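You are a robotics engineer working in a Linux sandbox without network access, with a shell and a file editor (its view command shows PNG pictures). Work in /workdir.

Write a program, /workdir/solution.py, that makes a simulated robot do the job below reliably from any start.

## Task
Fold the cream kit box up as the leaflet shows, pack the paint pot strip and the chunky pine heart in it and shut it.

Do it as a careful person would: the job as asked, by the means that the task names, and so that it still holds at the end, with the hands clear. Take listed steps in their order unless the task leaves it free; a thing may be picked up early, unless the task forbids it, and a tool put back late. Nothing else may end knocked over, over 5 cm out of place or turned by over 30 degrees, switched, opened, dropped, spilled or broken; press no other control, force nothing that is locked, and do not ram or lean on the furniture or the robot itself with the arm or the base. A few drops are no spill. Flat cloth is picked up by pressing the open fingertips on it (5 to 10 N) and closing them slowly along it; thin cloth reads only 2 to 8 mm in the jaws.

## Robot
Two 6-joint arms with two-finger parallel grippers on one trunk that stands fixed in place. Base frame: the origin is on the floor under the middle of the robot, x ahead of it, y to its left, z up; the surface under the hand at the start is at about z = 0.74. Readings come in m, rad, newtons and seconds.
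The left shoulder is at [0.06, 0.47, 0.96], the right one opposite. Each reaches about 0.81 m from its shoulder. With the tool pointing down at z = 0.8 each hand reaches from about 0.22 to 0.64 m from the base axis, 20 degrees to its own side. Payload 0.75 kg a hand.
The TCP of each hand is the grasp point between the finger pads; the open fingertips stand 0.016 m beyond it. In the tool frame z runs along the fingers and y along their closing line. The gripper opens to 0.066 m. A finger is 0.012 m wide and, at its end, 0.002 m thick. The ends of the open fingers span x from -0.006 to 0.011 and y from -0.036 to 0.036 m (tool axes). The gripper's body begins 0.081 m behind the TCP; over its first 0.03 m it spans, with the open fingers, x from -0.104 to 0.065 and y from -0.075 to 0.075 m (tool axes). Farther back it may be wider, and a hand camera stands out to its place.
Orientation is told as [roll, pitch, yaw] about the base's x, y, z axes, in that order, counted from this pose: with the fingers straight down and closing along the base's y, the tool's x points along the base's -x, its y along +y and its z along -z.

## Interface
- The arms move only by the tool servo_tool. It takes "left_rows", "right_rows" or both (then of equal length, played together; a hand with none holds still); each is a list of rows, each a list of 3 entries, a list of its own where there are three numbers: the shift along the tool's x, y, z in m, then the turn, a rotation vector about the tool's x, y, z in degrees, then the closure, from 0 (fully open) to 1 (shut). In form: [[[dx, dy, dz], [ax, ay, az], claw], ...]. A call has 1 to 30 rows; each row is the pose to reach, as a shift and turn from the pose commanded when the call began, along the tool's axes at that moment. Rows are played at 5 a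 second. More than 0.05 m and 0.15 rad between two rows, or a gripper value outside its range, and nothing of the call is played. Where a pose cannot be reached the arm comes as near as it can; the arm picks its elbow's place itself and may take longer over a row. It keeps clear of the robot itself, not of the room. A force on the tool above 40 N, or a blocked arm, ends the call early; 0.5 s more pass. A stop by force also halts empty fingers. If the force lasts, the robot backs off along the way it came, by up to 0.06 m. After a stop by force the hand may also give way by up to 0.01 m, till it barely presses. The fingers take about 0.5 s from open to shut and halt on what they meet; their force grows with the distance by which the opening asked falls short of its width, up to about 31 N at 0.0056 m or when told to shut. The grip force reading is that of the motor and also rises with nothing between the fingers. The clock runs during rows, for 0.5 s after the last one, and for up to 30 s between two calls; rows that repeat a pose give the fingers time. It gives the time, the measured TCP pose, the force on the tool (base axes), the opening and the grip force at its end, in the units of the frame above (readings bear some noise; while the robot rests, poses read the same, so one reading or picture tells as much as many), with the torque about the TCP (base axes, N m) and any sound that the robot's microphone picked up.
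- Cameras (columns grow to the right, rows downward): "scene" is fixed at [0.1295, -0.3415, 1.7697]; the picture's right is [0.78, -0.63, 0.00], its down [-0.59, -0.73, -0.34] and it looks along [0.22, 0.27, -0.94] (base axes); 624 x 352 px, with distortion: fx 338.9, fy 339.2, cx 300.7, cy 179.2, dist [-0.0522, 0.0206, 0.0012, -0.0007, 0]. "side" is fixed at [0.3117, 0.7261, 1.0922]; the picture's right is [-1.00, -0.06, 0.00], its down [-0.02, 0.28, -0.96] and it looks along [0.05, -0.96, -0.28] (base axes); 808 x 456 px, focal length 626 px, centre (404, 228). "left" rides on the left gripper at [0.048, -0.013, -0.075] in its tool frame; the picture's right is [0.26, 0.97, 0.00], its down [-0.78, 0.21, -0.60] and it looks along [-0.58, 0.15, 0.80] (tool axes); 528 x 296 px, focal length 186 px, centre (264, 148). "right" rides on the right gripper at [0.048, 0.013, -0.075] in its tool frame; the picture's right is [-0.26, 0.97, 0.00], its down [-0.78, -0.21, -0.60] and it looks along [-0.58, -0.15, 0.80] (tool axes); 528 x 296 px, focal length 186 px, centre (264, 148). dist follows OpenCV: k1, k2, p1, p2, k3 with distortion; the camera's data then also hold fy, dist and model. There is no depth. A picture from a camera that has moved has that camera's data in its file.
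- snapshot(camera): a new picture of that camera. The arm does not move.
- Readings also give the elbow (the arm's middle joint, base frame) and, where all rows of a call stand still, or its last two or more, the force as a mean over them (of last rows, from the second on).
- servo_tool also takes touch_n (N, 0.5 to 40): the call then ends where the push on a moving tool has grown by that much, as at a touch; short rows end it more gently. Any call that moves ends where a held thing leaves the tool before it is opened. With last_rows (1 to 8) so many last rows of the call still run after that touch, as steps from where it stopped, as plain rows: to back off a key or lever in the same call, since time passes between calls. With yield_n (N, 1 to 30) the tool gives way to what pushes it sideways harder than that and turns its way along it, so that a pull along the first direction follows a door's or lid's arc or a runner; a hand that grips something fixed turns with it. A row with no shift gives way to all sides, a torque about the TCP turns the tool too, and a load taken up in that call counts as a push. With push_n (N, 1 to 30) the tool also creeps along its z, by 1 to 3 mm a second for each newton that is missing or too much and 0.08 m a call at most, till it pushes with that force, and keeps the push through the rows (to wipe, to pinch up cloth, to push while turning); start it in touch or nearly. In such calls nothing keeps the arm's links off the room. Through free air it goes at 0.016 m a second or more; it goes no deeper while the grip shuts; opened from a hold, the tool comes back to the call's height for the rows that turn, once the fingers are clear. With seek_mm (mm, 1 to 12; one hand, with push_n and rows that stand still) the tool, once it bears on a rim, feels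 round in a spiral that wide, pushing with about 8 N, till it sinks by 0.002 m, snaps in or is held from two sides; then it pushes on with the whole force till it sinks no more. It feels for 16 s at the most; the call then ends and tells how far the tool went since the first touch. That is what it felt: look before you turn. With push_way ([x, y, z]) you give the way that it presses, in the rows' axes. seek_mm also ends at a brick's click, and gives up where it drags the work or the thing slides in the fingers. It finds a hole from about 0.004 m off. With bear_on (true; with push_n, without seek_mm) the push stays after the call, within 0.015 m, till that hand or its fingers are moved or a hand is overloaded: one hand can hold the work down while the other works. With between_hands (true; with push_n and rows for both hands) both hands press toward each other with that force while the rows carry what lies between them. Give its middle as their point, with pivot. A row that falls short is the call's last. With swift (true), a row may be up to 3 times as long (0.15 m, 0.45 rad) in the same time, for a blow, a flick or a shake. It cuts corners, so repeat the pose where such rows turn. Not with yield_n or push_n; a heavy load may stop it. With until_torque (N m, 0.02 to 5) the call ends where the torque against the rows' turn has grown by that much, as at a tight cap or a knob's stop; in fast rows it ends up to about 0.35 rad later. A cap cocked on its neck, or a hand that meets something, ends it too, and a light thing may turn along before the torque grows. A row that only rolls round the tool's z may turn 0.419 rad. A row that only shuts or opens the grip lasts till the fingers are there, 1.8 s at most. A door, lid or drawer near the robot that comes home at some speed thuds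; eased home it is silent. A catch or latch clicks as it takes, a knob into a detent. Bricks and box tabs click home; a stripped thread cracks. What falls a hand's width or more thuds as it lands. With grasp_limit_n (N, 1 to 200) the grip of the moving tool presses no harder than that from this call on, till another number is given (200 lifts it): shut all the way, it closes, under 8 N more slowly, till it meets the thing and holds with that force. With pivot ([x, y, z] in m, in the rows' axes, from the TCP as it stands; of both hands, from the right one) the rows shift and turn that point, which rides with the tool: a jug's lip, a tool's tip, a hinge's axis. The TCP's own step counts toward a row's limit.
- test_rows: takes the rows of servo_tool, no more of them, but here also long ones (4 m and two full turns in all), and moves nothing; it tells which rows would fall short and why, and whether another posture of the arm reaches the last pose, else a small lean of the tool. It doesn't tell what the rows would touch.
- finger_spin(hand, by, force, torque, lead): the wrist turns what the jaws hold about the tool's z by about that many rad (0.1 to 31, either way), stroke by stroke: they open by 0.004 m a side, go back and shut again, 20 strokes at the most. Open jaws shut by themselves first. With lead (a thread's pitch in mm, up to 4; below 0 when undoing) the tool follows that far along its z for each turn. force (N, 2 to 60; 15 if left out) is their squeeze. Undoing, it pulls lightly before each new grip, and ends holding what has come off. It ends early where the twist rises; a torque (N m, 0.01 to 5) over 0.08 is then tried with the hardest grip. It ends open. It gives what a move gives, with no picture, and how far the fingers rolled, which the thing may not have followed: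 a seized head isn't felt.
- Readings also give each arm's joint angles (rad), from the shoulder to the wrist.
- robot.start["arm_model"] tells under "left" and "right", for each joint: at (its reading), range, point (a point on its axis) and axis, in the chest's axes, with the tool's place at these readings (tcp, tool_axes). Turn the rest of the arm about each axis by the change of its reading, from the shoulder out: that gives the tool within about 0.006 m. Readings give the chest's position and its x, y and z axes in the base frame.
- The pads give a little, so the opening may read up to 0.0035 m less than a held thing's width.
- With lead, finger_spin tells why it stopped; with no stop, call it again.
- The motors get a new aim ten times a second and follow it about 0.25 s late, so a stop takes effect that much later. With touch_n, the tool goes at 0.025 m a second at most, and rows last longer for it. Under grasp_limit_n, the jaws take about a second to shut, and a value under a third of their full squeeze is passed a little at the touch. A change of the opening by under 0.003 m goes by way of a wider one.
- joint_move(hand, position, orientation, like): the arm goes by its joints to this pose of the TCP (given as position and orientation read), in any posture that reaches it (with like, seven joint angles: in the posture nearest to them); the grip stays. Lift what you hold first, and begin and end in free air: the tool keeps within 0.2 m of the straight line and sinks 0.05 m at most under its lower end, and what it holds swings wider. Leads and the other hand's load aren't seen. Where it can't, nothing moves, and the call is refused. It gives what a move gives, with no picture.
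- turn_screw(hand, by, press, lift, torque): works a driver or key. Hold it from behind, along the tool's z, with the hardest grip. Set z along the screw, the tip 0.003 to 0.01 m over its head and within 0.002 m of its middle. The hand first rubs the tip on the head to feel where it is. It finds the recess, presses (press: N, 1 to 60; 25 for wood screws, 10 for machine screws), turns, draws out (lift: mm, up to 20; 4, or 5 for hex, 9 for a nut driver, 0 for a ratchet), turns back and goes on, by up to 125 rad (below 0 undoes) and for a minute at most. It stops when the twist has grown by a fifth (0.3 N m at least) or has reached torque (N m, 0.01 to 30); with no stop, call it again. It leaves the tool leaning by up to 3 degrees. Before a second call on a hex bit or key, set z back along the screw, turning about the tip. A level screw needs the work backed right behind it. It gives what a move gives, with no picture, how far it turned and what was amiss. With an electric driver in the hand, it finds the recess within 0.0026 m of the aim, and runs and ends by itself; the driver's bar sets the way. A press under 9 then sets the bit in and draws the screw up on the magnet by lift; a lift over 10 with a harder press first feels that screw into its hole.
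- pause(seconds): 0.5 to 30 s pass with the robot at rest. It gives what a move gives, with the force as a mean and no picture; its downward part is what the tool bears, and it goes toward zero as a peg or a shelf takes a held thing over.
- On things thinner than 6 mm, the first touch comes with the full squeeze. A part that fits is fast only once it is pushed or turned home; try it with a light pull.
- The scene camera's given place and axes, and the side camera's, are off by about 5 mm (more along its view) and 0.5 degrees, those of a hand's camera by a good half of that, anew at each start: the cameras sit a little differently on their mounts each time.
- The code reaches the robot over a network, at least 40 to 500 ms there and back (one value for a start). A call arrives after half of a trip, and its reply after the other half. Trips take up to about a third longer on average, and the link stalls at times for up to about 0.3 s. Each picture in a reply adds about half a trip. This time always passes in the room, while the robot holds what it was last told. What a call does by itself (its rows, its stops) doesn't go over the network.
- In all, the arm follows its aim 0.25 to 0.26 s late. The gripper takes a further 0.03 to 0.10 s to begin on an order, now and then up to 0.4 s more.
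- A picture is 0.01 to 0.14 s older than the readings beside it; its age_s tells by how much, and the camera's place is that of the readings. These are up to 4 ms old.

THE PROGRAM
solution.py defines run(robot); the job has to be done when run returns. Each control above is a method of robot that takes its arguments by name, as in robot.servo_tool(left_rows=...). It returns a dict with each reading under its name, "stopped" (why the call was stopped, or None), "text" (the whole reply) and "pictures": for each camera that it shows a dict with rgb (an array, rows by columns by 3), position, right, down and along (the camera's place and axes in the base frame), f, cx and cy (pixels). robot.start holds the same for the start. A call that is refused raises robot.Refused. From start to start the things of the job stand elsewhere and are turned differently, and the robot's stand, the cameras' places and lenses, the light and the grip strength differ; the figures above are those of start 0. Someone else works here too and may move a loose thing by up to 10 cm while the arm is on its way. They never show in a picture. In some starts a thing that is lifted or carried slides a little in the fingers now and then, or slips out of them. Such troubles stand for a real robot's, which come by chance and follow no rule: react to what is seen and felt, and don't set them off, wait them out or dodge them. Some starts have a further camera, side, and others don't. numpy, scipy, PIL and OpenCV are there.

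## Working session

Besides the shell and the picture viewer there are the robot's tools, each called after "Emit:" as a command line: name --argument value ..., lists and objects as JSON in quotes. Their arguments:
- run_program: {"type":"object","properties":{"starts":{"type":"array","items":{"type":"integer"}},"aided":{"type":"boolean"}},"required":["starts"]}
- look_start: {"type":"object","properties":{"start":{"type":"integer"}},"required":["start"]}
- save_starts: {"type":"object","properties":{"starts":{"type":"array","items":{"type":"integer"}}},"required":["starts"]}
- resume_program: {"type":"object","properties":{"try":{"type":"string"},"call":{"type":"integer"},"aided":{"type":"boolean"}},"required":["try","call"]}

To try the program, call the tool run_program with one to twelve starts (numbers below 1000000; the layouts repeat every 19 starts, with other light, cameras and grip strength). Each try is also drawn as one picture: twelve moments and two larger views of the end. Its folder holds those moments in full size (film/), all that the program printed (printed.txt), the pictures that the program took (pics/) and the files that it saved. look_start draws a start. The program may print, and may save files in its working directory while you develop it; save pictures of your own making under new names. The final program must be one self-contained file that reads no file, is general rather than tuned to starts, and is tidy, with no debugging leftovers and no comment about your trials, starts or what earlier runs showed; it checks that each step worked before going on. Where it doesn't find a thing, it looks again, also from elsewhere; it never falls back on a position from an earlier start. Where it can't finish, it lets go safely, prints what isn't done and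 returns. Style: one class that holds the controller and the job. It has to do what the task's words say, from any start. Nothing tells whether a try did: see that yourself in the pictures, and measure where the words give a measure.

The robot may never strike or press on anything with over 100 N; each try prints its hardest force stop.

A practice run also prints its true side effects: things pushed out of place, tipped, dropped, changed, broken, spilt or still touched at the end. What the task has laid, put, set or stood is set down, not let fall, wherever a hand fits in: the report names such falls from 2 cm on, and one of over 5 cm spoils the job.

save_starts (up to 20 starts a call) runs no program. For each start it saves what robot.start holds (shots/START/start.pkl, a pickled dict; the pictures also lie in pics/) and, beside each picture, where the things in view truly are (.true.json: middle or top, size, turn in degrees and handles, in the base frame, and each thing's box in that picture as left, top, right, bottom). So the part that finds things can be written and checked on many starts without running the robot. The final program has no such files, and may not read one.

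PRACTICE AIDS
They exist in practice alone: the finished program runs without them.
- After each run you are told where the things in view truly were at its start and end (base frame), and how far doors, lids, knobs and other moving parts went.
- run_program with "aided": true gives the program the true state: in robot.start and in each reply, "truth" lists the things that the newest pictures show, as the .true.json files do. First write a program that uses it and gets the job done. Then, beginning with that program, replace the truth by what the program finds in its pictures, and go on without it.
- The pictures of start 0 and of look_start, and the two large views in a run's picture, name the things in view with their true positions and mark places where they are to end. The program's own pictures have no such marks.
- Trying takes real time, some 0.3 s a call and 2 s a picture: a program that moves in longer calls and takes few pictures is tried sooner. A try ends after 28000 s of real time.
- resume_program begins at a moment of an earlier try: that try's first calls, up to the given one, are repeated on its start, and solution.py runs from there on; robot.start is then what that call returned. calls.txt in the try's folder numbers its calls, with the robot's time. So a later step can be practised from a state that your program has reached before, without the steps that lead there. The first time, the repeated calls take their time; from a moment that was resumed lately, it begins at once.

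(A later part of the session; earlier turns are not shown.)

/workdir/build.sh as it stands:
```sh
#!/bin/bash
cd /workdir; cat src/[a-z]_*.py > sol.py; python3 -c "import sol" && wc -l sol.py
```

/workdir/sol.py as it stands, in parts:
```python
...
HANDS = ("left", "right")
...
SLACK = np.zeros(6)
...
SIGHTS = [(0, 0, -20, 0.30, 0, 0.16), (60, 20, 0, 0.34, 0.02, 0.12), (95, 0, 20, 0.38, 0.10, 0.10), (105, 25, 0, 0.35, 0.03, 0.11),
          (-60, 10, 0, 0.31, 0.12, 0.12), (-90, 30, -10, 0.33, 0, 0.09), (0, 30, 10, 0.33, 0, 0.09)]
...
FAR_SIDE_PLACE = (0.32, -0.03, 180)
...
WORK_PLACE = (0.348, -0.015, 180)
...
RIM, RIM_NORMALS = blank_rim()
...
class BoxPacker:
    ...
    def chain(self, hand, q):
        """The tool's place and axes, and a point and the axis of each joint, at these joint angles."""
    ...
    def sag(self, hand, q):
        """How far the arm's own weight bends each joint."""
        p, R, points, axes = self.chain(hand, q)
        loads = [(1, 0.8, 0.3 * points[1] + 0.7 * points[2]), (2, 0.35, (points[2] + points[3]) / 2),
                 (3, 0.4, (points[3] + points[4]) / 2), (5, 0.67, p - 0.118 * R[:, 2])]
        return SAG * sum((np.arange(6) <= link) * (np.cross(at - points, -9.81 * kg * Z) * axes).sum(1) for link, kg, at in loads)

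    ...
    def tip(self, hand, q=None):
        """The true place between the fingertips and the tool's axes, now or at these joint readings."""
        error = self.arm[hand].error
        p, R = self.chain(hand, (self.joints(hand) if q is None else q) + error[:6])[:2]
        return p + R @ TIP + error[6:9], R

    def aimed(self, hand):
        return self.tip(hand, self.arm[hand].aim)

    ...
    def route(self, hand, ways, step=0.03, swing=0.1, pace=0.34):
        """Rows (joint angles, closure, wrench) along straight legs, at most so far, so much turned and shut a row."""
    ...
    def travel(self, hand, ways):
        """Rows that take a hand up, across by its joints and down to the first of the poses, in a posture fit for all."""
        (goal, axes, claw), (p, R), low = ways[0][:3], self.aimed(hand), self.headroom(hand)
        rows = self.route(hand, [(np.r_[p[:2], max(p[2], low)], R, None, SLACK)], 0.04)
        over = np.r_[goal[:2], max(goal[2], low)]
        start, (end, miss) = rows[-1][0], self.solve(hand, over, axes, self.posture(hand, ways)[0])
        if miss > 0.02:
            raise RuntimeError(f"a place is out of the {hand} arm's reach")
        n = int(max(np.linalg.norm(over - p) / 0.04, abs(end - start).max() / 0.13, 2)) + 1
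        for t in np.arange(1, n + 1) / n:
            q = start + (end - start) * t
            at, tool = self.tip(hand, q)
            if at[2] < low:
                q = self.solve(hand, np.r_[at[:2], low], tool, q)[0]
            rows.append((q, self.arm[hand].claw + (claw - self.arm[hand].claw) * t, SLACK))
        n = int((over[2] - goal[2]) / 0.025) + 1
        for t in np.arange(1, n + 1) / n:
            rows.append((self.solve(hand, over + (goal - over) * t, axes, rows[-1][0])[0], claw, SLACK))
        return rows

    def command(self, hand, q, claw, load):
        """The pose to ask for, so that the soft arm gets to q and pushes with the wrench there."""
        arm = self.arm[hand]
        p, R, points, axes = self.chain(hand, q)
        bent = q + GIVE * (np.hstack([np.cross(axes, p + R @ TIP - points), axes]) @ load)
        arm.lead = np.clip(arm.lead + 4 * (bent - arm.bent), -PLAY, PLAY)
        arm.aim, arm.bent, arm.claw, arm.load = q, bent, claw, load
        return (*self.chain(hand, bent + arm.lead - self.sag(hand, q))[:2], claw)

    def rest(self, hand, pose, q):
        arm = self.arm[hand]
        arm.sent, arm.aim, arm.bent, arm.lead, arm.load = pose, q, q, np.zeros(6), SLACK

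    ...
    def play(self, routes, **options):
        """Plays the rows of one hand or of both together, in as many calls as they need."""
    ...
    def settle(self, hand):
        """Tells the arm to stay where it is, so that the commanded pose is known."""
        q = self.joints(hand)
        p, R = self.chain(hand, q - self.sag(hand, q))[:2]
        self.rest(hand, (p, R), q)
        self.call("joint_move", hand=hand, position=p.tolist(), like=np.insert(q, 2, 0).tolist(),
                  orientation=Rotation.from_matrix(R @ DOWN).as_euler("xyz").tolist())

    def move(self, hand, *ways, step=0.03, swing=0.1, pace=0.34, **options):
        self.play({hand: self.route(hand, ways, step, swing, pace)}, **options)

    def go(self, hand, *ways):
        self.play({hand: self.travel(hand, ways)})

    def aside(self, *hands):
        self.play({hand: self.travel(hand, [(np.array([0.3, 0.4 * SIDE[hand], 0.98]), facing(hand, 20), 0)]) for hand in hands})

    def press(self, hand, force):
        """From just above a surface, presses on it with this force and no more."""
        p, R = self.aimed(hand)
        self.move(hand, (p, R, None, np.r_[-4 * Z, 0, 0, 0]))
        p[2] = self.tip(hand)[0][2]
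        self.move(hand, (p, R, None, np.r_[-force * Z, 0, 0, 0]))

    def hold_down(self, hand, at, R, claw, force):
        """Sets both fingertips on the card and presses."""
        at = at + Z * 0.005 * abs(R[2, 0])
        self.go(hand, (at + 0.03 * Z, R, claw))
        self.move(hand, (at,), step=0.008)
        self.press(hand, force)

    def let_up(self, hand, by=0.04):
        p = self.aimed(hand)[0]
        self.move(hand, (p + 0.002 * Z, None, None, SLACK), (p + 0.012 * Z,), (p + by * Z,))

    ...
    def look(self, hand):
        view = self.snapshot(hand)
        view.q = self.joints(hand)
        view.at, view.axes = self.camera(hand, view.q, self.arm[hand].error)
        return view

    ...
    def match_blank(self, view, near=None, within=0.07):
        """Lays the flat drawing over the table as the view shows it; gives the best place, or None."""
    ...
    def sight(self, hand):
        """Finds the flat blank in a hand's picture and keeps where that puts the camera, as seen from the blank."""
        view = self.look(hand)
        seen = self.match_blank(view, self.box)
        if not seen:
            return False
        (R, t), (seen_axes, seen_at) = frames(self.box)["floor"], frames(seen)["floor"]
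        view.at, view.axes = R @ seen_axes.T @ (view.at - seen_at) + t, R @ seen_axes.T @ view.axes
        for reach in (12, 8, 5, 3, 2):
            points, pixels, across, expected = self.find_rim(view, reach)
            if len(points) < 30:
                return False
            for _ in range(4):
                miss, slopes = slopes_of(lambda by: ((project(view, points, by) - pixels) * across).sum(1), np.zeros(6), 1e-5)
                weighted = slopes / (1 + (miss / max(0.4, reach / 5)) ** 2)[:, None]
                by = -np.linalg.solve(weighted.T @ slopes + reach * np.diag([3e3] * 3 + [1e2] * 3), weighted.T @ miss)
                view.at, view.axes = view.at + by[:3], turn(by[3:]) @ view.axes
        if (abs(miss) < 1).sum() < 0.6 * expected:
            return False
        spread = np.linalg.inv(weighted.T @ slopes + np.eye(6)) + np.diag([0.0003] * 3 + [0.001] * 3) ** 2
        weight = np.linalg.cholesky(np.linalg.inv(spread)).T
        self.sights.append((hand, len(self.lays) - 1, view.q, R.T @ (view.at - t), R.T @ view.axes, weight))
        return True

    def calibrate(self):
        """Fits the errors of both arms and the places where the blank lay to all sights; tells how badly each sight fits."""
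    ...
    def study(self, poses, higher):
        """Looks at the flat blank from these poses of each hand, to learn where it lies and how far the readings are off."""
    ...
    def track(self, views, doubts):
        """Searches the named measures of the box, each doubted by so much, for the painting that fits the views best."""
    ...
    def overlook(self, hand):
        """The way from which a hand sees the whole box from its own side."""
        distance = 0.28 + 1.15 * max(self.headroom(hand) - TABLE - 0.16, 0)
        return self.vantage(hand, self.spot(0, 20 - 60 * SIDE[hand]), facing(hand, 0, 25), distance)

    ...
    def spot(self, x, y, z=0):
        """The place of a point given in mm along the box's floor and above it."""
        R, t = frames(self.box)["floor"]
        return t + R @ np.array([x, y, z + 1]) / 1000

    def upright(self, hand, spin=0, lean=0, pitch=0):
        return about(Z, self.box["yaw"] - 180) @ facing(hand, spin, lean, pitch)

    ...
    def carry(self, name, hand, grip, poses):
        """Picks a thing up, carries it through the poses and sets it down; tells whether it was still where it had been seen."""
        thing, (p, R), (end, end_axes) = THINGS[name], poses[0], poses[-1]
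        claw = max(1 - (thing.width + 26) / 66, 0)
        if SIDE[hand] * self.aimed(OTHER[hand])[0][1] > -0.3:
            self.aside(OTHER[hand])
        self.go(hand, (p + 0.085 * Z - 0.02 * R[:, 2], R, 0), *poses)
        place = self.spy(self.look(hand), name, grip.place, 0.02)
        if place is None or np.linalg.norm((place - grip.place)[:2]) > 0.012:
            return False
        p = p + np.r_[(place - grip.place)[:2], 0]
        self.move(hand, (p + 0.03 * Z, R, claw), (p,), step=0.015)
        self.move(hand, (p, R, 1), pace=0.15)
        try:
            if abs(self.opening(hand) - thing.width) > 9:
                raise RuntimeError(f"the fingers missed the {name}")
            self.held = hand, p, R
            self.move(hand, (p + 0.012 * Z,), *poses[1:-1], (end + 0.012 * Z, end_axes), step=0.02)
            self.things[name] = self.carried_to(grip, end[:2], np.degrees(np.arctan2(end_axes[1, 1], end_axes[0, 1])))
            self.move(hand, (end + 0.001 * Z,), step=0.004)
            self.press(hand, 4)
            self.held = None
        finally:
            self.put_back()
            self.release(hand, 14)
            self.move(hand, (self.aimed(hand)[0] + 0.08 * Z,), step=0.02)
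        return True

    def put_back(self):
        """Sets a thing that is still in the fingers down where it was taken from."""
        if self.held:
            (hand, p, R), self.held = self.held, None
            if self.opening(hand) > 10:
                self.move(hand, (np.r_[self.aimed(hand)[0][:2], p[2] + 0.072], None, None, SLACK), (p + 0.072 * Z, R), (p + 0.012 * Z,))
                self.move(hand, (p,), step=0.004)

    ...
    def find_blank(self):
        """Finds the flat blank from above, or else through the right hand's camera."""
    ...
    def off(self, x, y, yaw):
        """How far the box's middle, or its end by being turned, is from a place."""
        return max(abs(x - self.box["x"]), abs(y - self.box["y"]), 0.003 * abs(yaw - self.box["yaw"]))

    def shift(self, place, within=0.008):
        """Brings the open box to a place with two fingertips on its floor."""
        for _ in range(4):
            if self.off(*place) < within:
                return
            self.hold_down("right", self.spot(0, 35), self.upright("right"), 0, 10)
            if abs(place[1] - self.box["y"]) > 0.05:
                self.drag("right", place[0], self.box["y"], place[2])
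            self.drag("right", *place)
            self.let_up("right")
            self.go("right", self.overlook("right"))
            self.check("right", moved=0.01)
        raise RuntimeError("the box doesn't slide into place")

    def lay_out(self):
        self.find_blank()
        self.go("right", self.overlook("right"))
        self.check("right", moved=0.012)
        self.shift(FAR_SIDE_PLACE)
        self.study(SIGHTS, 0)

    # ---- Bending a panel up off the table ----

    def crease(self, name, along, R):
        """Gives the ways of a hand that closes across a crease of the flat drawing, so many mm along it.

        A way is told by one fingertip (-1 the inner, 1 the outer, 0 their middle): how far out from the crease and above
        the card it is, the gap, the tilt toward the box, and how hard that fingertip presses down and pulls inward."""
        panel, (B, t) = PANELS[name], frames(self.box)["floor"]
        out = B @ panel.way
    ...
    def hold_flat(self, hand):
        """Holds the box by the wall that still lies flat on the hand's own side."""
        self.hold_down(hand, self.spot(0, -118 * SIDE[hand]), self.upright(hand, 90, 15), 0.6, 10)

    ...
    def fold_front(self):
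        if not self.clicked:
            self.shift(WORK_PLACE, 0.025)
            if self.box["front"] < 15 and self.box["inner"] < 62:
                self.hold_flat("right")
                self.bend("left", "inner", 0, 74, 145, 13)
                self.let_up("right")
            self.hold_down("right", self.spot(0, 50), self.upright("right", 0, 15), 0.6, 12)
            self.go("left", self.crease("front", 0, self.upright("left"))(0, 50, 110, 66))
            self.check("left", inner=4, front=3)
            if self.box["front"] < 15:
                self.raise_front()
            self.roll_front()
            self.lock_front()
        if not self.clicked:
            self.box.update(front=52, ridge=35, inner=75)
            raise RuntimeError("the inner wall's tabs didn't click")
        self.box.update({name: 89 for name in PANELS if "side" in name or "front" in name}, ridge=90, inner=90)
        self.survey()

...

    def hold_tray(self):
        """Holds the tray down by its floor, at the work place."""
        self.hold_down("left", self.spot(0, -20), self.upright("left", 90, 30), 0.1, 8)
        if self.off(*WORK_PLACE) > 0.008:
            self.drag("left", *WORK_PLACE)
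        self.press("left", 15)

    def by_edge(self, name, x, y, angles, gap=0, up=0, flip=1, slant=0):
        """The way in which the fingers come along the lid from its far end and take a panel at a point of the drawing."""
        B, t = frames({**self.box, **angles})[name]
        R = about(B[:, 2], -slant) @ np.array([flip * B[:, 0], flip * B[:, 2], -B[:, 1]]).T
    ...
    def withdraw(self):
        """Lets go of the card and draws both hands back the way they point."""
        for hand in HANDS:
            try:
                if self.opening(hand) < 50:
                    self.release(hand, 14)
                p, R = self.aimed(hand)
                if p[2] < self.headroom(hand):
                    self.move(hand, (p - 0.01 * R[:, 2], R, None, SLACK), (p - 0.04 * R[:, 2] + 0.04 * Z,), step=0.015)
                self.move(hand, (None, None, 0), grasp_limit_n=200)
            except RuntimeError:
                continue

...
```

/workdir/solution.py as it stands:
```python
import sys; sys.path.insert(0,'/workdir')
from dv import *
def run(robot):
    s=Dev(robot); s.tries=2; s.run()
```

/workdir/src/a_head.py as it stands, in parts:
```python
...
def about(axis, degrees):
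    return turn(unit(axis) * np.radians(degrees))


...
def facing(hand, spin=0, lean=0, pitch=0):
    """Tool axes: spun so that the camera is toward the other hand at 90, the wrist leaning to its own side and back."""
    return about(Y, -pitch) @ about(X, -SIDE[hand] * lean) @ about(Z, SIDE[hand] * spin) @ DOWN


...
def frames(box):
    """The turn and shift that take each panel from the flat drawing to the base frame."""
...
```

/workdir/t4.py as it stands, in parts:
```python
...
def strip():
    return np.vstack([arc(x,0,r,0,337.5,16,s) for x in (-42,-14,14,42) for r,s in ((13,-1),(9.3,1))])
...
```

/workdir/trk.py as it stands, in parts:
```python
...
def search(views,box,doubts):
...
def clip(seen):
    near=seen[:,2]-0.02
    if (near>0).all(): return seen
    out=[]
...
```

View /workdir/runs/080_start3/film.png

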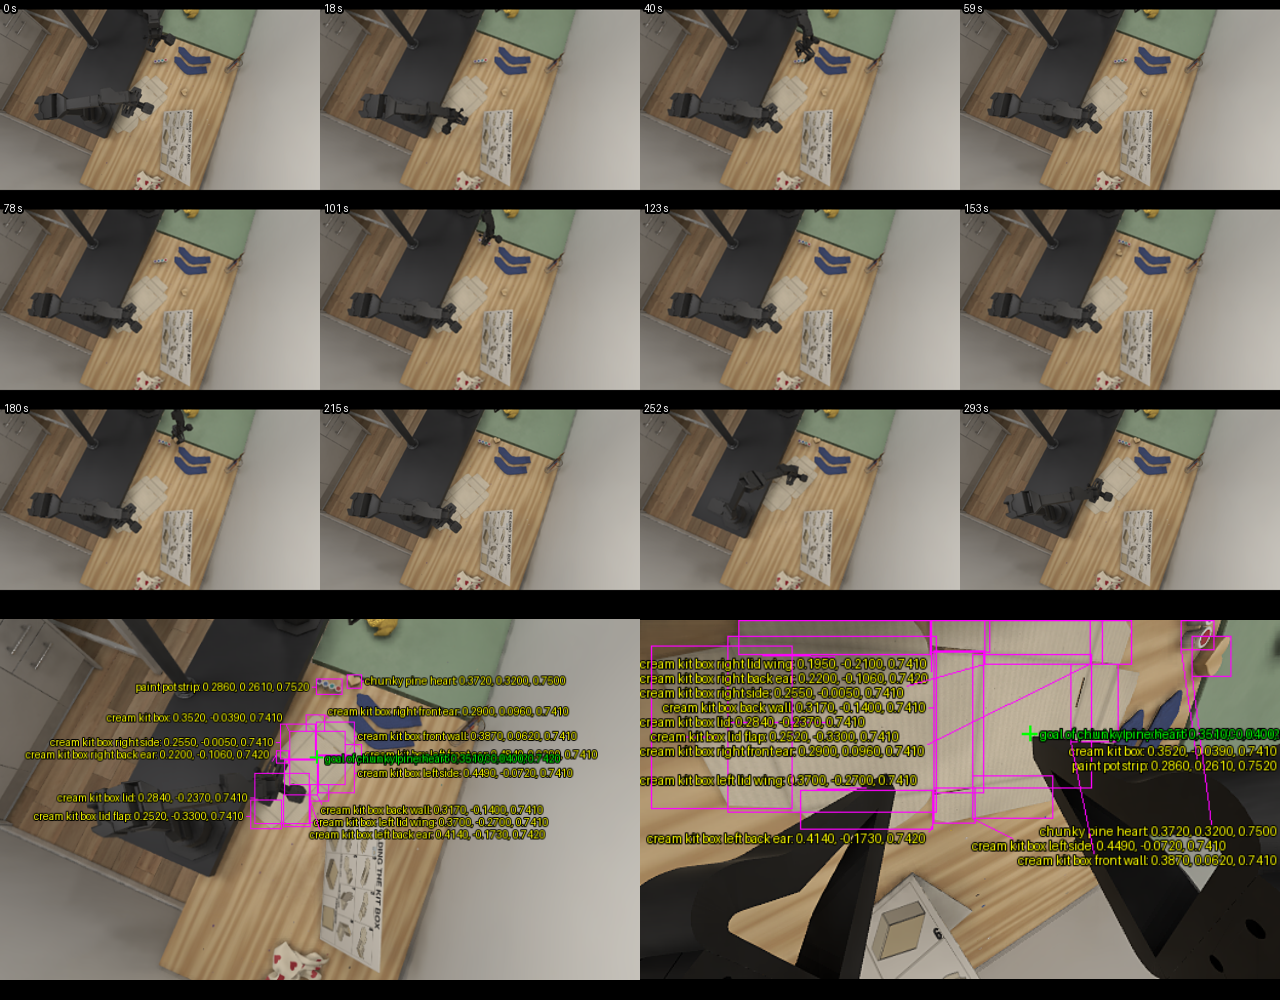

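```bash
cd /workdir && cat > ed.py <<'E'
def sub(part, *pairs):
    import glob
    p=glob.glob(f'/workdir/src/{part}_*.py')[0]; s=open(p).read()
    for a,b in zip(pairs[::2],pairs[1::2]):
        assert s.count(a)==1, (s.count(a), a[:80])
        s=s.replace(a,b)
    open(p,'w').write(s)
def redef(part, name, text):
    """replace a whole method"""
    import glob,re
    p=glob.glob(f'/workdir/src/{part}_*.py')[0]; s=open(p).read()
    m=re.search(rf'^    def {name}\(.*?(?=^    def |^    # ----|^def |\Z)',s,re.S|re.M); assert m,name
    tail='\n' if m.end()<len(s) else ''
    if s[m.end():].startswith('def '): tail='\n\n'
    s=s[:m.start()]+((text.strip('\n')+'\n'+tail) if text.strip() else '')+s[m.end():]
    open(p,'w').write(s)
E
python3 - <<'E'
from ed import *
sub('b',"""        return (*self.chain(hand, bent + arm.lead - self.sag(hand, q))[:2], claw)
""","""        p, R = self.chain(hand, bent + arm.lead - self.sag(hand, q))[:2]
        return p + arm.trim * Z, R, claw
""","arm.sent, arm.aim, arm.bent, arm.lead, arm.load = pose, q, q, np.zeros(6), SLACK","arm.sent, arm.aim, arm.bent, arm.lead, arm.load, arm.trim = pose, q, q, np.zeros(6), SLACK, 0.0",
"""        rows = self.route(hand, [(np.r_[p[:2], max(p[2], low)], R, None, SLACK)], 0.04)
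""","""        self.arm[hand].trim = 0.0
        rows = self.route(hand, [(np.r_[p[:2], max(p[2], low)], R, None, SLACK)], 0.04)
""","""    def press(self, hand, force):""","""    def level(self, hand):
        \"\"\"Makes up, till the hand travels on, for how far it hangs below its aim in free air.\"\"\"
        self.arm[hand].trim += np.clip((self.aimed(hand)[0] - self.tip(hand)[0])[2], -0.006, 0.006)

    def press(self, hand, force):""",
"""        self.move(hand, (at,), step=0.008)
""","""        self.level(hand)
        self.move(hand, (at,), step=0.008)
""")
sub('d',"""        p = p + np.r_[(place - grip.place)[:2], 0]
""","""        p = p + np.r_[(place - grip.place)[:2], 0]
        self.level(hand)
""","""                raise RuntimeError(f"the fingers missed the {name}")
""","""                return
""","""; tells whether it was still where it had been seen.""",""", unless it is no longer where it was seen.""",
"""            return False
        p = p""","""            return
        p = p""","""        return True

    def put_back""","""
    def put_back""","""            self.move(hand, (end + 0.001 * Z,), step=0.004)
            self.press(hand, 4)
""","""            self.level(hand)
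            self.move(hand, (end,), step=0.004)
""")
redef('e','drag','''
    def drag(self, hands, x, y, yaw):
        """Slides the box, which these hands press down, to a place; it takes both hands to turn it."""
        was, goal = np.array([self.box["x"], self.box["y"], self.box["yaw"]]), np.array([x, y, yaw])
        held = {hand: self.tip(hand)[0][:2] - was[:2] for hand in hands}

        def slide(paths):
            self.play({hand: self.route(hand, [(np.r_[at, self.aimed(hand)[0][2]],) for at in paths[hand]]) for hand in hands})

        places = np.linspace(was, goal, int(self.off(*goal) / 0.01) + 2)[1:]
        paths = {hand: [place[:2] + about(Z, place[2] - was[2])[:2, :2] @ held[hand] for place in places] for hand in hands}
        slide(paths)
        for _ in range(3):
            miss = {hand: paths[hand][-1] - self.tip(hand)[0][:2] for hand in hands}
            if max(map(np.linalg.norm, miss.values())) < 0.003:
                break
            slide({hand: [self.aimed(hand)[0][:2] + np.clip(miss[hand], -0.01, 0.01)] for hand in hands})
        slide({hand: [self.tip(hand)[0][:2]] for hand in hands})
        self.box.update(x=x, y=y, yaw=yaw)
''')
redef('e','shift','''
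    def shift(self, place, within=0.008):
        """Brings the box, its lid still flat, to a place with fingertips pressed on it."""
        for _ in range(4):
            if self.off(*place) < within:
                return
            if self.off(self.box["x"], self.box["y"], place[2]) >= within and self.box["y"] > -0.1:
                self.hold_down("right", self.spot(0, 110), facing("right", 0, 20), 1, 9)
                self.hold_down("left", self.spot(0, -110 if self.box["inner"] < 10 else -20), facing("left", 60, 20), 1, 9)
                self.drag(HANDS, *place)
                self.let_up("left")
                self.aside("left")
            else:
                self.hold_down("right", self.spot(0, 35), facing("right"), 0.5, 9)
                if abs(place[1] - self.box["y"]) > 0.05:
                    self.drag(["right"], place[0], self.box["y"], self.box["yaw"])
                self.drag(["right"], *place[:2], self.box["yaw"])
            self.let_up("right")
            self.relocate(0.012)
        if self.off(*place) >= within:
            raise RuntimeError("the box doesn't slide into place")

    def relocate(self, moved):
        self.go("right", self.overlook("right"))
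        view = self.look("right")
        if self.box["left side"] < 2:
            self.box = self.match_blank(view) or self.box
        self.track([view], {"x": moved, "y": moved, "yaw": 200 * moved})
''')
redef('e','lay_out','''
    def lay_out(self):
        """Slides the blank toward the left hand and off the back of the table, and then square to its place."""
        self.find_blank()
        self.relocate(0.008)
        R, t = frames(self.box)["floor"]
        if self.box["y"] < -0.09 or self.box["x"] > 0.43:
            self.shift((t[0] + min(0.17 - (RIM @ R.T + t)[:, 0].min(), 0.02), -0.06, self.box["yaw"]), 0.025)
        self.shift(FAR_SIDE_PLACE)
        self.study(SIGHTS, 0)
''')
redef('e','hold_tray','''
    def hold_tray(self):
        """Holds the tray down by its floor, at the work place."""
        if self.box["back"] + self.box["lid"] < 12:
            self.shift(WORK_PLACE, 0.015)
        self.hold_down("left", self.spot(0, -20), self.upright("left", 90, 30), 0.1, 9)
        if self.off(*WORK_PLACE[:2], self.box["yaw"]) > 0.008:
            self.drag(["left"], *WORK_PLACE[:2], self.box["yaw"])
        self.press("left", 17)
''')
sub('e',"self.upright(hand, 90, 15), 0.6, 10)","self.upright(hand, 90, 15), 0.6, 14)",'self.upright("right", 0, 15), 0.6, 12)','self.upright("right", 0, 15), 0.6, 15)',
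"""                self.move(hand, (None, None, 0), grasp_limit_n=200)
""","""                self.move(hand, (None, None, 0), grasp_limit_n=200)
                self.settle(hand)
""")
E
./build.sh; sed -i 's/s.tries=2/s.tries=3/' solution.py
```

```text
1451 sol.py
```

Emit:
run_program --starts '[10,3,0,11]' --aided true

```text
start 10: the program ran to its end; ended at 1001 s after 546 calls; force stops 3, the hardest at 41 N; side effects: kit box right side is still touched; picture: runs/081_start10/film.png
truly, at the start (base frame, m): cream kit box middle [0.382, -0.011, 0.741], turned -172.0 degrees; paint pot strip middle [0.355, 0.302, 0.752], turned -99.0 degrees; cream kit box inside top [0.382, -0.012, 0.742], turned -172.0 degrees; chunky pine heart middle [0.459, 0.251, 0.75], turned 147.0 degrees; cream kit box right side middle [0.28, -0.025, 0.741], turned to -0.0 degrees (shut 90.0, open 0.0); cream kit box back wall middle [0.396, -0.117, 0.741], turned to -0.0 degrees (shut 90.0, open 0.0); cream kit box right back ear middle [0.295, -0.13, 0.741], turned to 0.0 degrees (shut 90.0, open 0.0); cream kit box front wall middle [0.367, 0.095, 0.741], turned to -0.0 degrees (shut 90.0, open 0.0); cream kit box inner wall middle [0.359, 0.152, 0.741], turned to -0.0 degrees (shut 90.0, open 0.0); cream kit box right front ear middle [0.266, 0.081, 0.741], turned to -0.0 degrees (shut 90.0, open 0.0); cream kit box left side middle [0.484, 0.003, 0.741], turned to -0.0 degrees (shut 90.0, open 0.0); cream kit box wall top middle [0.363, 0.124, 0.741], turned to -0.0 degrees (shut 90.0, open 0.0); cream kit box left back ear middle [0.498, -0.102, 0.741], turned to 0.0 degrees (shut 90.0, open 0.0); cream kit box left front ear middle [0.469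, 0.109, 0.741], turned to -0.0 degrees (shut 90.0, open 0.0); cream kit box lid middle [0.41, -0.218, 0.741], turned to 0.0 degrees (shut 90.0, open 0.0); blue sock middle [0.549, 0.345, 0.744], its own corners (two of the hem, then the upper outer ends) [[0.408, 0.382, 0.745], [0.541, 0.279, 0.745], [0.701, 0.352, 0.746], [0.674, 0.402, 0.747]], the middle of its top edge [0.521, 0.35, 0.741], 100% lying open
truly, at the end (base frame, m): cream kit box middle [0.386, -0.023, 0.741], turned 179.0 degrees; paint pot strip middle [0.355, 0.302, 0.752], turned -99.0 degrees; cream kit box inside top [0.386, -0.024, 0.742], turned 179.0 degrees; chunky pine heart middle [0.27, 0.341, 0.75], turned -136.0 degrees; cream kit box right side middle [0.331, -0.022, 0.756], turned to 146.0 degrees (shut 90.0, open 0.0); cream kit box right back ear middle [0.323, -0.126, 0.766], turned to -24.6 degrees (shut 90.0, open 0.0); cream kit box back wall middle [0.384, -0.13, 0.741], turned to 0.3 degrees (shut 90.0, open 0.0); cream kit box left side middle [0.466, -0.024, 0.767], turned to 81.4 degrees (shut 90.0, open 0.0); cream kit box left back ear middle [0.464, -0.13, 0.767], turned to -0.6 degrees (shut 90.0, open 0.0); cream kit box right front ear middle [0.326, 0.083, 0.766], turned to -24.2 degrees (shut 90.0, open 0.0); cream kit box front wall middle [0.387, 0.084, 0.741], turned to 0.3 degrees (shut 90.0, open 0.0); cream kit box lid middle [0.382, -0.232, 0.741], turned to -0.4 degrees (shut 90.0, open 0.0); cream kit box right lid wing middle [0.29, -0.234, 0.742], turned to 0.6 degrees (shut 90.0, open 0.0); cream kit box wall top middle [0.388, 0.113, 0.742], turned to 0.4 degrees (shut 90.0, open 0.0); cream kit box left front ear middle [0.468, 0.083, 0.767],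 turned to -0.7 degrees (shut 90.0, open 0.0); cream kit box left lid wing middle [0.475, -0.237, 0.742], turned to 0.6 degrees (shut 90.0, open 0.0)
truly, parts that move: cream kit box right side turns from 90 (shut) to 0 (open) degrees: -0 at the start, -0 to 153.4 on the way, 146 at the end; cream kit box back wall turns from 90 (shut) to 0 (open) degrees: -0 at the start, -0.1 to 0.4 on the way, 0.3 at the end; cream kit box right back ear turns from 90 (shut) to 0 (open) degrees: 0 at the start, -35.4 to 0.2 on the way, -24.6 at the end; cream kit box front wall turns from 90 (shut) to 0 (open) degrees: -0 at the start, -0.1 to 0.5 on the way, 0.3 at the end; cream kit box inner wall turns from 90 (shut) to 0 (open) degrees: -0 at the start, -0.1 to -0 on the way, -0.1 at the end; cream kit box right front ear turns from 90 (shut) to 0 (open) degrees: -0 at the start, -35.1 to 0.3 on the way, -24.2 at the end; cream kit box left side turns from 90 (shut) to 0 (open) degrees: -0 at the start, -0 to 143.9 on the way, 81.4 at the end; cream kit box wall top turns from 90 (shut) to 0 (open) degrees: -0 at the start, -0 to 1.2 on the way, 0.4 at the end

start 3: the program ran to its end; ended at 493 s after 266 calls; force stops 1, the hardest at 40 N; side effects: none; picture: runs/081_start3/film.png
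truly, at the start (base frame, m): cream kit box middle [0.311, -0.225, 0.741], turned 156.0 degrees; paint pot strip middle [0.315, 0.099, 0.752], turned -149.0 degrees; cream kit box inside top [0.31, -0.227, 0.742], turned 156.0 degrees; chunky pine heart middle [0.576, -0.069, 0.75], turned -84.0 degrees; cream kit box back wall middle [0.267, -0.323, 0.741], turned to -0.0 degrees (shut 90.0, open 0.0); cream kit box left back ear middle [0.361, -0.364, 0.741], turned to 0.0 degrees (shut 90.0, open 0.0); cream kit box right front ear middle [0.26, -0.086, 0.741], turned to -0.0 degrees (shut 90.0, open 0.0); cream kit box left side middle [0.404, -0.267, 0.741], turned to -0.0 degrees (shut 90.0, open 0.0); cream kit box inner wall middle [0.377, -0.075, 0.741], turned to -0.0 degrees (shut 90.0, open 0.0); cream kit box lid middle [0.226, -0.417, 0.741], turned to 0.0 degrees (shut 90.0, open 0.0); cream kit box left lid wing middle [0.309, -0.458, 0.741], turned to 0.0 degrees (shut 90.0, open 0.0); cream kit box wall top middle [0.366, -0.101, 0.741], turned to -0.0 degrees (shut 90.0, open 0.0); cream kit box front wall middle [0.354, -0.127, 0.741], turned to -0.0 degrees (shut 90.0, open 0.0); cream kit box right side middle [0.217, -0.184, 0.741], turned to -0.0 degrees (shut 90.0, open 0.0); cream kit box left front ear middle [0.448, -0.169, 0.741], turned to -0.0 degrees (shut 90.0, open 0.0); cream kit box lid flap middle [0.186, -0.507, 0.741], turned to 0.0 degrees (shut 90.0, open 0.0)
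truly, at the end (base frame, m): cream kit box middle [0.315, -0.03, 0.741], turned 177.0 degrees; paint pot strip middle [0.283, 0.261, 0.752], turned -179.0 degrees; cream kit box inside top [0.315, -0.032, 0.743], turned 177.0 degrees; chunky pine heart middle [0.375, 0.321, 0.75], turned -4.0 degrees; cream kit box lid middle [0.306, -0.24, 0.741], turned to 0.0 degrees (shut 90.0, open 0.0); cream kit box right lid wing middle [0.213, -0.239, 0.741], turned to 0.2 degrees (shut 90.0, open 0.0); cream kit box back wall middle [0.31, -0.137, 0.741], turned to -0.0 degrees (shut 90.0, open 0.0); cream kit box right back ear middle [0.208, -0.132, 0.742], turned to 0.4 degrees (shut 90.0, open 0.0); cream kit box left lid wing middle [0.398, -0.247, 0.741], turned to 0.1 degrees (shut 90.0, open 0.0); cream kit box lid flap middle [0.301, -0.337, 0.741], turned to 0.0 degrees (shut 90.0, open 0.0); cream kit box left back ear middle [0.413, -0.141, 0.742], turned to 0.3 degrees (shut 90.0, open 0.0); cream kit box right side middle [0.213, -0.026, 0.741], turned to 0.3 degrees (shut 90.0, open 0.0); cream kit box left side middle [0.418, -0.035, 0.741], turned to 0.4 degrees (shut 90.0, open 0.0); cream kit box front wall middle [0.32, 0.077, 0.741], turned to -0.0 degrees (shut 90.0, open 0.0); cream kit box right front ear middle [0.218, 0.081, 0.741], turned to 0.1 degrees (shut 90.0, open 0.0); cream kit box left front ear middle [0.422, 0.072, 0.742], turned to 0.2 degrees (shut 90.0, open 0.0)
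truly, parts that move: cream kit box back wall turns from 90 (shut) to 0 (open) degrees: -0 at the start, -0.1 to 0.1 on the way, -0 at the end; cream kit box left back ear turns from 90 (shut) to 0 (open) degrees: 0 at the start, 0 to 0.4 on the way, 0.3 at the end; cream kit box right front ear turns from 90 (shut) to 0 (open) degrees: -0 at the start, -0 to 0.2 on the way, 0.1 at the end; cream kit box left side turns from 90 (shut) to 0 (open) degrees: -0 at the start, -0 to 0.5 on the way, 0.4 at the end; cream kit box inner wall turns from 90 (shut) to 0 (open) degrees: -0 at the start, -0 to -0 on the way, 0 at the end; cream kit box lid turns from 90 (shut) to 0 (open) degrees: 0 at the start, -0.1 to 0.3 on the way, 0 at the end; cream kit box left lid wing turns from 90 (shut) to 0 (open) degrees: 0 at the start, 0 to 0.1 on the way, 0.1 at the end; cream kit box wall top turns from 90 (shut) to 0 (open) degrees: -0 at the start, -0.1 to 0.9 on the way, 0.8 at the end

start 0: the program ran to its end; ended at 315 s after 192 calls; force stops 2, the hardest at 40 N; side effects: none; picture: runs/081_start0/film.png
truly, at the start (base frame, m): cream kit box middle [0.438, -0.236, 0.741], turned 143.0 degrees; paint pot strip middle [0.532, 0.143, 0.752], turned 20.0 degrees; cream kit box inside top [0.437, -0.237, 0.742], turned 143.0 degrees; chunky pine heart middle [0.381, 0.161, 0.75], turned -122.0 degrees; cream kit box right side middle [0.356, -0.174, 0.741], turned to -0.0 degrees (shut 90.0, open 0.0); cream kit box right back ear middle [0.292, -0.259, 0.741], turned to 0.0 degrees (shut 90.0, open 0.0); cream kit box right front ear middle [0.421, -0.089, 0.741], turned to -0.0 degrees (shut 90.0, open 0.0); cream kit box back wall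 middle [0.374, -0.321, 0.741], turned to -0.0 degrees (shut 90.0, open 0.0); cream kit box right lid wing middle [0.236, -0.35, 0.741], turned to 0.0 degrees (shut 90.0, open 0.0); cream kit box front wall middle [0.503, -0.151, 0.741], turned to -0.0 degrees (shut 90.0, open 0.0); cream kit box wall top middle [0.52, -0.128, 0.741], turned to -0.0 degrees (shut 90.0, open 0.0); cream kit box inner wall middle [0.538, -0.105, 0.741], turned to -0.0 degrees (shut 90.0, open 0.0); cream kit box lid middle [0.312, -0.403, 0.741], turned to 0.0 degrees (shut 90.0, open 0.0)
truly, at the end (base frame, m): cream kit box middle [0.323, -0.024, 0.741], turned 177.0 degrees; paint pot strip middle [0.283, 0.329, 0.752], turned -2.0 degrees; cream kit box inside top [0.323, -0.026, 0.743], turned 177.0 degrees; chunky pine heart middle [0.277, 0.257, 0.75], turned -134.0 degrees; cream kit box lid middle [0.31, -0.234, 0.741], turned to 0.0 degrees (shut 90.0, open 0.0); cream kit box right lid wing middle [0.217, -0.231, 0.741], turned to 0.4 degrees (shut 90.0, open 0.0); cream kit box back wall middle [0.316, -0.131, 0.741], turned to 0.0 degrees (shut 90.0, open 0.0); cream kit box right back ear middle [0.214, -0.124, 0.742], turned to 0.3 degrees (shut 90.0, open 0.0); cream kit box left lid wing middle [0.402, -0.243, 0.741], turned to 0.5 degrees (shut 90.0, open 0.0); cream kit box lid flap middle [0.304, -0.331, 0.741], turned to 0.0 degrees (shut 90.0, open 0.0); cream kit box left back ear middle [0.418, -0.137, 0.742], turned to 0.4 degrees (shut 90.0, open 0.0); cream kit box right side middle [0.22, -0.018, 0.741], turned to 0.4 degrees (shut 90.0, open 0.0); cream kit box left side middle [0.425, -0.031, 0.741], turned to 0.4 degrees (shut 90.0, open 0.0); cream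 kit box front wall middle [0.329, 0.082, 0.741], turned to -0.0 degrees (shut 90.0, open 0.0); cream kit box right front ear middle [0.227, 0.089, 0.742], turned to 0.2 degrees (shut 90.0, open 0.0); cream kit box left front ear middle [0.431, 0.076, 0.742], turned to 0.2 degrees (shut 90.0, open 0.0)
truly, parts that move: cream kit box right side turns from 90 (shut) to 0 (open) degrees: -0 at the start, -0 to 0.4 on the way, 0.4 at the end; cream kit box right back ear turns from 90 (shut) to 0 (open) degrees: 0 at the start, 0 to 0.3 on the way, 0.3 at the end; cream kit box right front ear turns from 90 (shut) to 0 (open) degrees: -0 at the start, -0 to 0.3 on the way, 0.2 at the end; cream kit box back wall turns from 90 (shut) to 0 (open) degrees: -0 at the start, -0.1 to 0.1 on the way, 0 at the end; cream kit box right lid wing turns from 90 (shut) to 0 (open) degrees: 0 at the start, 0 to 0.4 on the way, 0.4 at the end; cream kit box front wall turns from 90 (shut) to 0 (open) degrees: -0 at the start, -0.1 to 0.2 on the way, -0 at the end; cream kit box wall top turns from 90 (shut) to 0 (open) degrees: -0 at the start, -0 to 0.8 on the way, 0.8 at the end; cream kit box inner wall turns from 90 (shut) to 0 (open) degrees: -0 at the start, -0 to -0 on the way, -0 at the end

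start 11: the program ran to its end; ended at 791 s after 447 calls; force stops 3, the hardest at 40 N; side effects: kit box right side is still touched; picture: runs/081_start11/film.png
truly, at the start (base frame, m): cream kit box middle [0.401, -0.31, 0.741], turned -149.0 degrees; paint pot strip middle [0.445, 0.194, 0.752], turned 11.0 degrees; cream kit box inside top [0.402, -0.311, 0.742], turned -149.0 degrees; chunky pine heart middle [0.421, 0.01, 0.75], turned -87.0 degrees; cream kit box front wall middle [0.346, -0.218, 0.741], turned to -0.0 degrees (shut 90.0, open 0.0); cream kit box right side middle [0.313, -0.362, 0.741], turned to -0.0 degrees (shut 90.0, open 0.0); cream kit box right front ear middle [0.258, -0.271, 0.741], turned to -0.0 degrees (shut 90.0, open 0.0); cream kit box wall top middle [0.331, -0.193, 0.741], turned to -0.0 degrees (shut 90.0, open 0.0); cream kit box inner wall middle [0.316, -0.168, 0.741], turned to -0.0 degrees (shut 90.0, open 0.0); cream kit box left side middle [0.489, -0.257, 0.741], turned to -0.0 degrees (shut 90.0, open 0.0); cream kit box back wall middle [0.456, -0.402, 0.741], turned to -0.0 degrees (shut 90.0, open 0.0); cream kit box left front ear middle [0.434, -0.165, 0.741], turned to -0.0 degrees (shut 90.0, open 0.0); cream kit box right back ear middle [0.368, -0.454, 0.741], turned to 0.0 degrees (shut 90.0, open 0.0); cream kit box left back ear middle [0.543, -0.349, 0.741], turned to 0.0 degrees (shut 90.0, open 0.0); cream kit box lid middle [0.508, -0.49, 0.741], turned to 0.0 degrees (shut 90.0, open 0.0); cream kit box right lid wing middle [0.431, -0.54, 0.741], turned to 0.0 degrees (shut 90.0, open 0.0)
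truly, at the end (base frame, m): cream kit box middle [0.4, -0.036, 0.741], turned 178.0 degrees; paint pot strip middle [0.287, 0.262, 0.752], turned 178.0 degrees; cream kit box inside top [0.4, -0.038, 0.742], turned 178.0 degrees; chunky pine heart middle [0.397, 0.276, 0.75], turned 4.0 degrees; cream kit box right side middle [0.344, -0.034, 0.758], turned to 139.2 degrees (shut 90.0, open 0.0); cream kit box right back ear middle [0.336, -0.14, 0.762], turned to -9.6 degrees (shut 90.0, open 0.0); cream kit box back wall middle [0.396, -0.143, 0.741], turned to 0.2 degrees (shut 90.0, open 0.0); cream kit box left side middle [0.482, -0.04, 0.767], turned to 76.8 degrees (shut 90.0, open 0.0); cream kit box left back ear middle [0.478, -0.146, 0.767], turned to -0.6 degrees (shut 90.0, open 0.0); cream kit box right front ear middle [0.345, 0.073, 0.762], turned to -9.5 degrees (shut 90.0, open 0.0); cream kit box front wall middle [0.404, 0.071, 0.741], turned to 0.4 degrees (shut 90.0, open 0.0); cream kit box lid middle [0.392, -0.246, 0.741], turned to -0.2 degrees (shut 90.0, open 0.0); cream kit box right lid wing middle [0.299, -0.245, 0.741], turned to 0.3 degrees (shut 90.0, open 0.0); cream kit box wall top middle [0.406, 0.1, 0.742], turned to 0.3 degrees (shut 90.0, open 0.0); cream kit box left front ear middle [0.487, 0.067, 0.767], turned to -0.6 degrees (shut 90.0, open 0.0); cream kit box left lid wing middle [0.484, -0.253, 0.742], turned to 0.7 degrees (shut 90.0, open 0.0)
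truly, parts that move: cream kit box front wall turns from 90 (shut) to 0 (open) degrees: -0 at the start, -0.1 to 0.5 on the way, 0.4 at the end; cream kit box right side turns from 90 (shut) to 0 (open) degrees: -0 at the start, -0 to 150 on the way, 139.2 at the end; cream kit box right front ear turns from 90 (shut) to 0 (open) degrees: -0 at the start, -25 to 0.3 on the way, -9.5 at the end; cream kit box wall top turns from 90 (shut) to 0 (open) degrees: -0 at the start, -0 to 1.1 on the way, 0.3 at the end; cream kit box inner wall turns from 90 (shut) to 0 (open) degrees: -0 at the start, -0.1 to -0 on the way, -0.1 at the end; cream kit box left side turns from 90 (shut) to 0 (open) degrees: -0 at the start, -0 to 142.9 on the way, 76.8 at the end; cream kit box back wall turns from 90 (shut) to 0 (open) degrees: -0 at the start, -0.1 to 0.4 on the way, 0.2 at the end; cream kit box left front ear turns from 90 (shut) to 0 (open) degrees: -0 at the start, -7.9 to 0.2 on the way, -0.6 at the end
```

```bash
cd /workdir && python3 - <<'E'
import glob,re
for d in sorted(glob.glob('/workdir/runs/081_*')):
    print('##',d[-8:]); out=[]
    for l in open(d+'/log.txt'):
        c=l.split(']')[0].split()[0][1:]
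        if ' see ' in l:
            w=l.split(' see ')[1].split()[0]; r=re.sub(r' +',' ',l.split(' see ')[1]).strip()
            if w=='let_go': out.append(c+':'+r.split(']')[1].strip())
            elif w=='relocate': out.append(c+':R'+r.split()[1])
        elif 'FAILED' in l: out.append('\n  '+c+re.sub(r"'",'',l.split(']',1)[1].strip())[:150]+'\n')
        elif ' cal ' in l: out.append('\n  '+l.strip()[:130]+'\n')
    print(' '.join(out))
E
```

```text
## 1_start0

  [26 48] cal r0.8 r0.8 r0.7 r0.9 r0.5 l0.7 l1.9 l0.7 off [ 4 -6 -1]
 
  77FAILED the arm was stopped: stopped in row 5 (right hand): the force on the tool passed @ [drag:981, slide:977, play:89, play:414]  box=423,-220,143
 
  94FAILED the arm was stopped: stopped in row 4 (right hand): the force on the tool passed @ [drag:981, slide:977, play:89, play:414]  box=423,-212,143
 
  189FAILED the box doesnt slide into place @ [lay_out:1029, shift:1013]  box=323,-24,177

## _start10

  [26 53] cal r0.5 r0.4 r0.4 r0.6 r0.7 l0.6 l0.7 l2.4 l1.8 l1.4 off [ 8 -2  0]
 
  [124 238] cal r0.9 r0.5 r0.5 r0.4 r0.9 l0.7 l0.9 l2.5 l1.8 l1.2 r1.1 r1.0 r0.8 r1.1 r0.8 r0.9 r1.5 l1.0 l1.5 l2.0 l2.2 l2.8 l1.5 l
 134:Ls=9/7 142:Ls=23/19 150:Ls=33/29 158:Ls=60/58 165:Ls=85/71 183:Ls=87/74 221:Rs=11/13 Ls=87/73 229:Rs=24/25 Ls=87/73 237:Rs=37/36 Ls=87/73 256:Rs=63/64 Ls=87/73 275:Rs=74/75 Ls=87/73 
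  292FAILED the arm was stopped: stopped in row 2 (right hand): the force on the tool passed @ [let_go:1074, move:429, play:89, play:414] Rs=128 Ls=73 Rf=-
 324:Ls=91/80 Rf=0/-6 Rb=0/-7 361:Rs=75/85 Ls=91/79 Rf=0/-10 Rb=0/-10 380:Rs=73/87 Ls=91/79 Rf=0/-11 Rb=0/-11 
  395FAILED the arm was stopped: stopped in row 14 (right hand): the force on the tool passe @ [sweep:1111, move:429, play:89, play:414] Rs=148 Ls=79 Rf=-2
 427:Ls=92/83 Rf=0/-12 Rb=0/-12 464:Rs=70/89 Ls=92/82 Rf=0/-13 Rb=0/-13 483:Rs=67/90 Ls=92/82 Rf=0/-15 Rb=0/-15 520:Rs=67/90 Ls=92/82 Rf=0/-15 Rb=0/-16 539:Rs=78/90 Ls=92/82 Rf=0/-16 Rb=0/-16 
  543FAILED the arm was stopped: stopped in row 14 (right hand): the force on the tool passe @ [sweep:1111, move:429, play:89, play:414] Rs=146 Ls=81 Rf=-2

## _start11

  [26 48] cal r0.7 r0.5 r1.3 r1.1 r0.6 l1.3 l0.2 off [5 2 0]
 
  139FAILED the arm was stopped: stopped in row 1 (right hand): the force on the tool passed @ [drag:986, slide:977, play:89, play:414] ridge=1 box=319,-31
 
  [181 324] cal r0.8 r0.7 r0.8 r1.8 r1.1 l1.3 l0.9 r1.2 r0.5 r0.8 r0.9 r0.5 r0.9 r1.4 l1.5 l1.7 l1.9 l2.2 l2.0 l1.1 l0.9 off [1 3 0]
 191:Ls=16/16 199:Ls=30/28 207:Ls=57/40 226:Ls=30/18 246:Ls=33/29 254:Ls=56/54 272:Ls=88/72 304:Rs=16/16 Ls=88/71 312:Rs=27/27 Ls=88/71 320:Rs=41/42 Ls=88/70 327:Rs=75/65 Ls=88/70 346:Rs=78/77 Ls=88/70 Rf=0/-6 Rb=0/-6 364:Rs=79/82 Ls=88/70 Rf=0/-10 Rb=0/-10 
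  378FAILED the arm was stopped: stopped in row 14 (right hand): the force on the tool passe @ [sweep:1111, move:429, play:89, play:414] Rs=119 Ls=70 Rf=-9
 410:Ls=92/78 Rf=0/-9 Rb=0/-9 
  444FAILED the arm was stopped: stopped in row 14 (right hand): the force on the tool passe @ [sweep:1111, move:429, play:89, play:414] Rs=139 Ls=77 Rf=-9

## 1_start3

  [26 53] cal r0.2 r0.3 r0.6 r0.5 r0.4 l0.9 l0.9 l1.3 l1.6 off [8 2 0]
 
  90FAILED the arm was stopped: stopped in row 11 (right hand): the force on the tool passe @ [drag:981, slide:977, play:89, play:414]  box=334,-147,157
 
  187FAILED the box doesnt slide into place @ [lay_out:1029, shift:1013]  box=318,-34,175
 
  263FAILED the box doesnt slide into place @ [lay_out:1029, shift:1013]  box=315,-30,177
```

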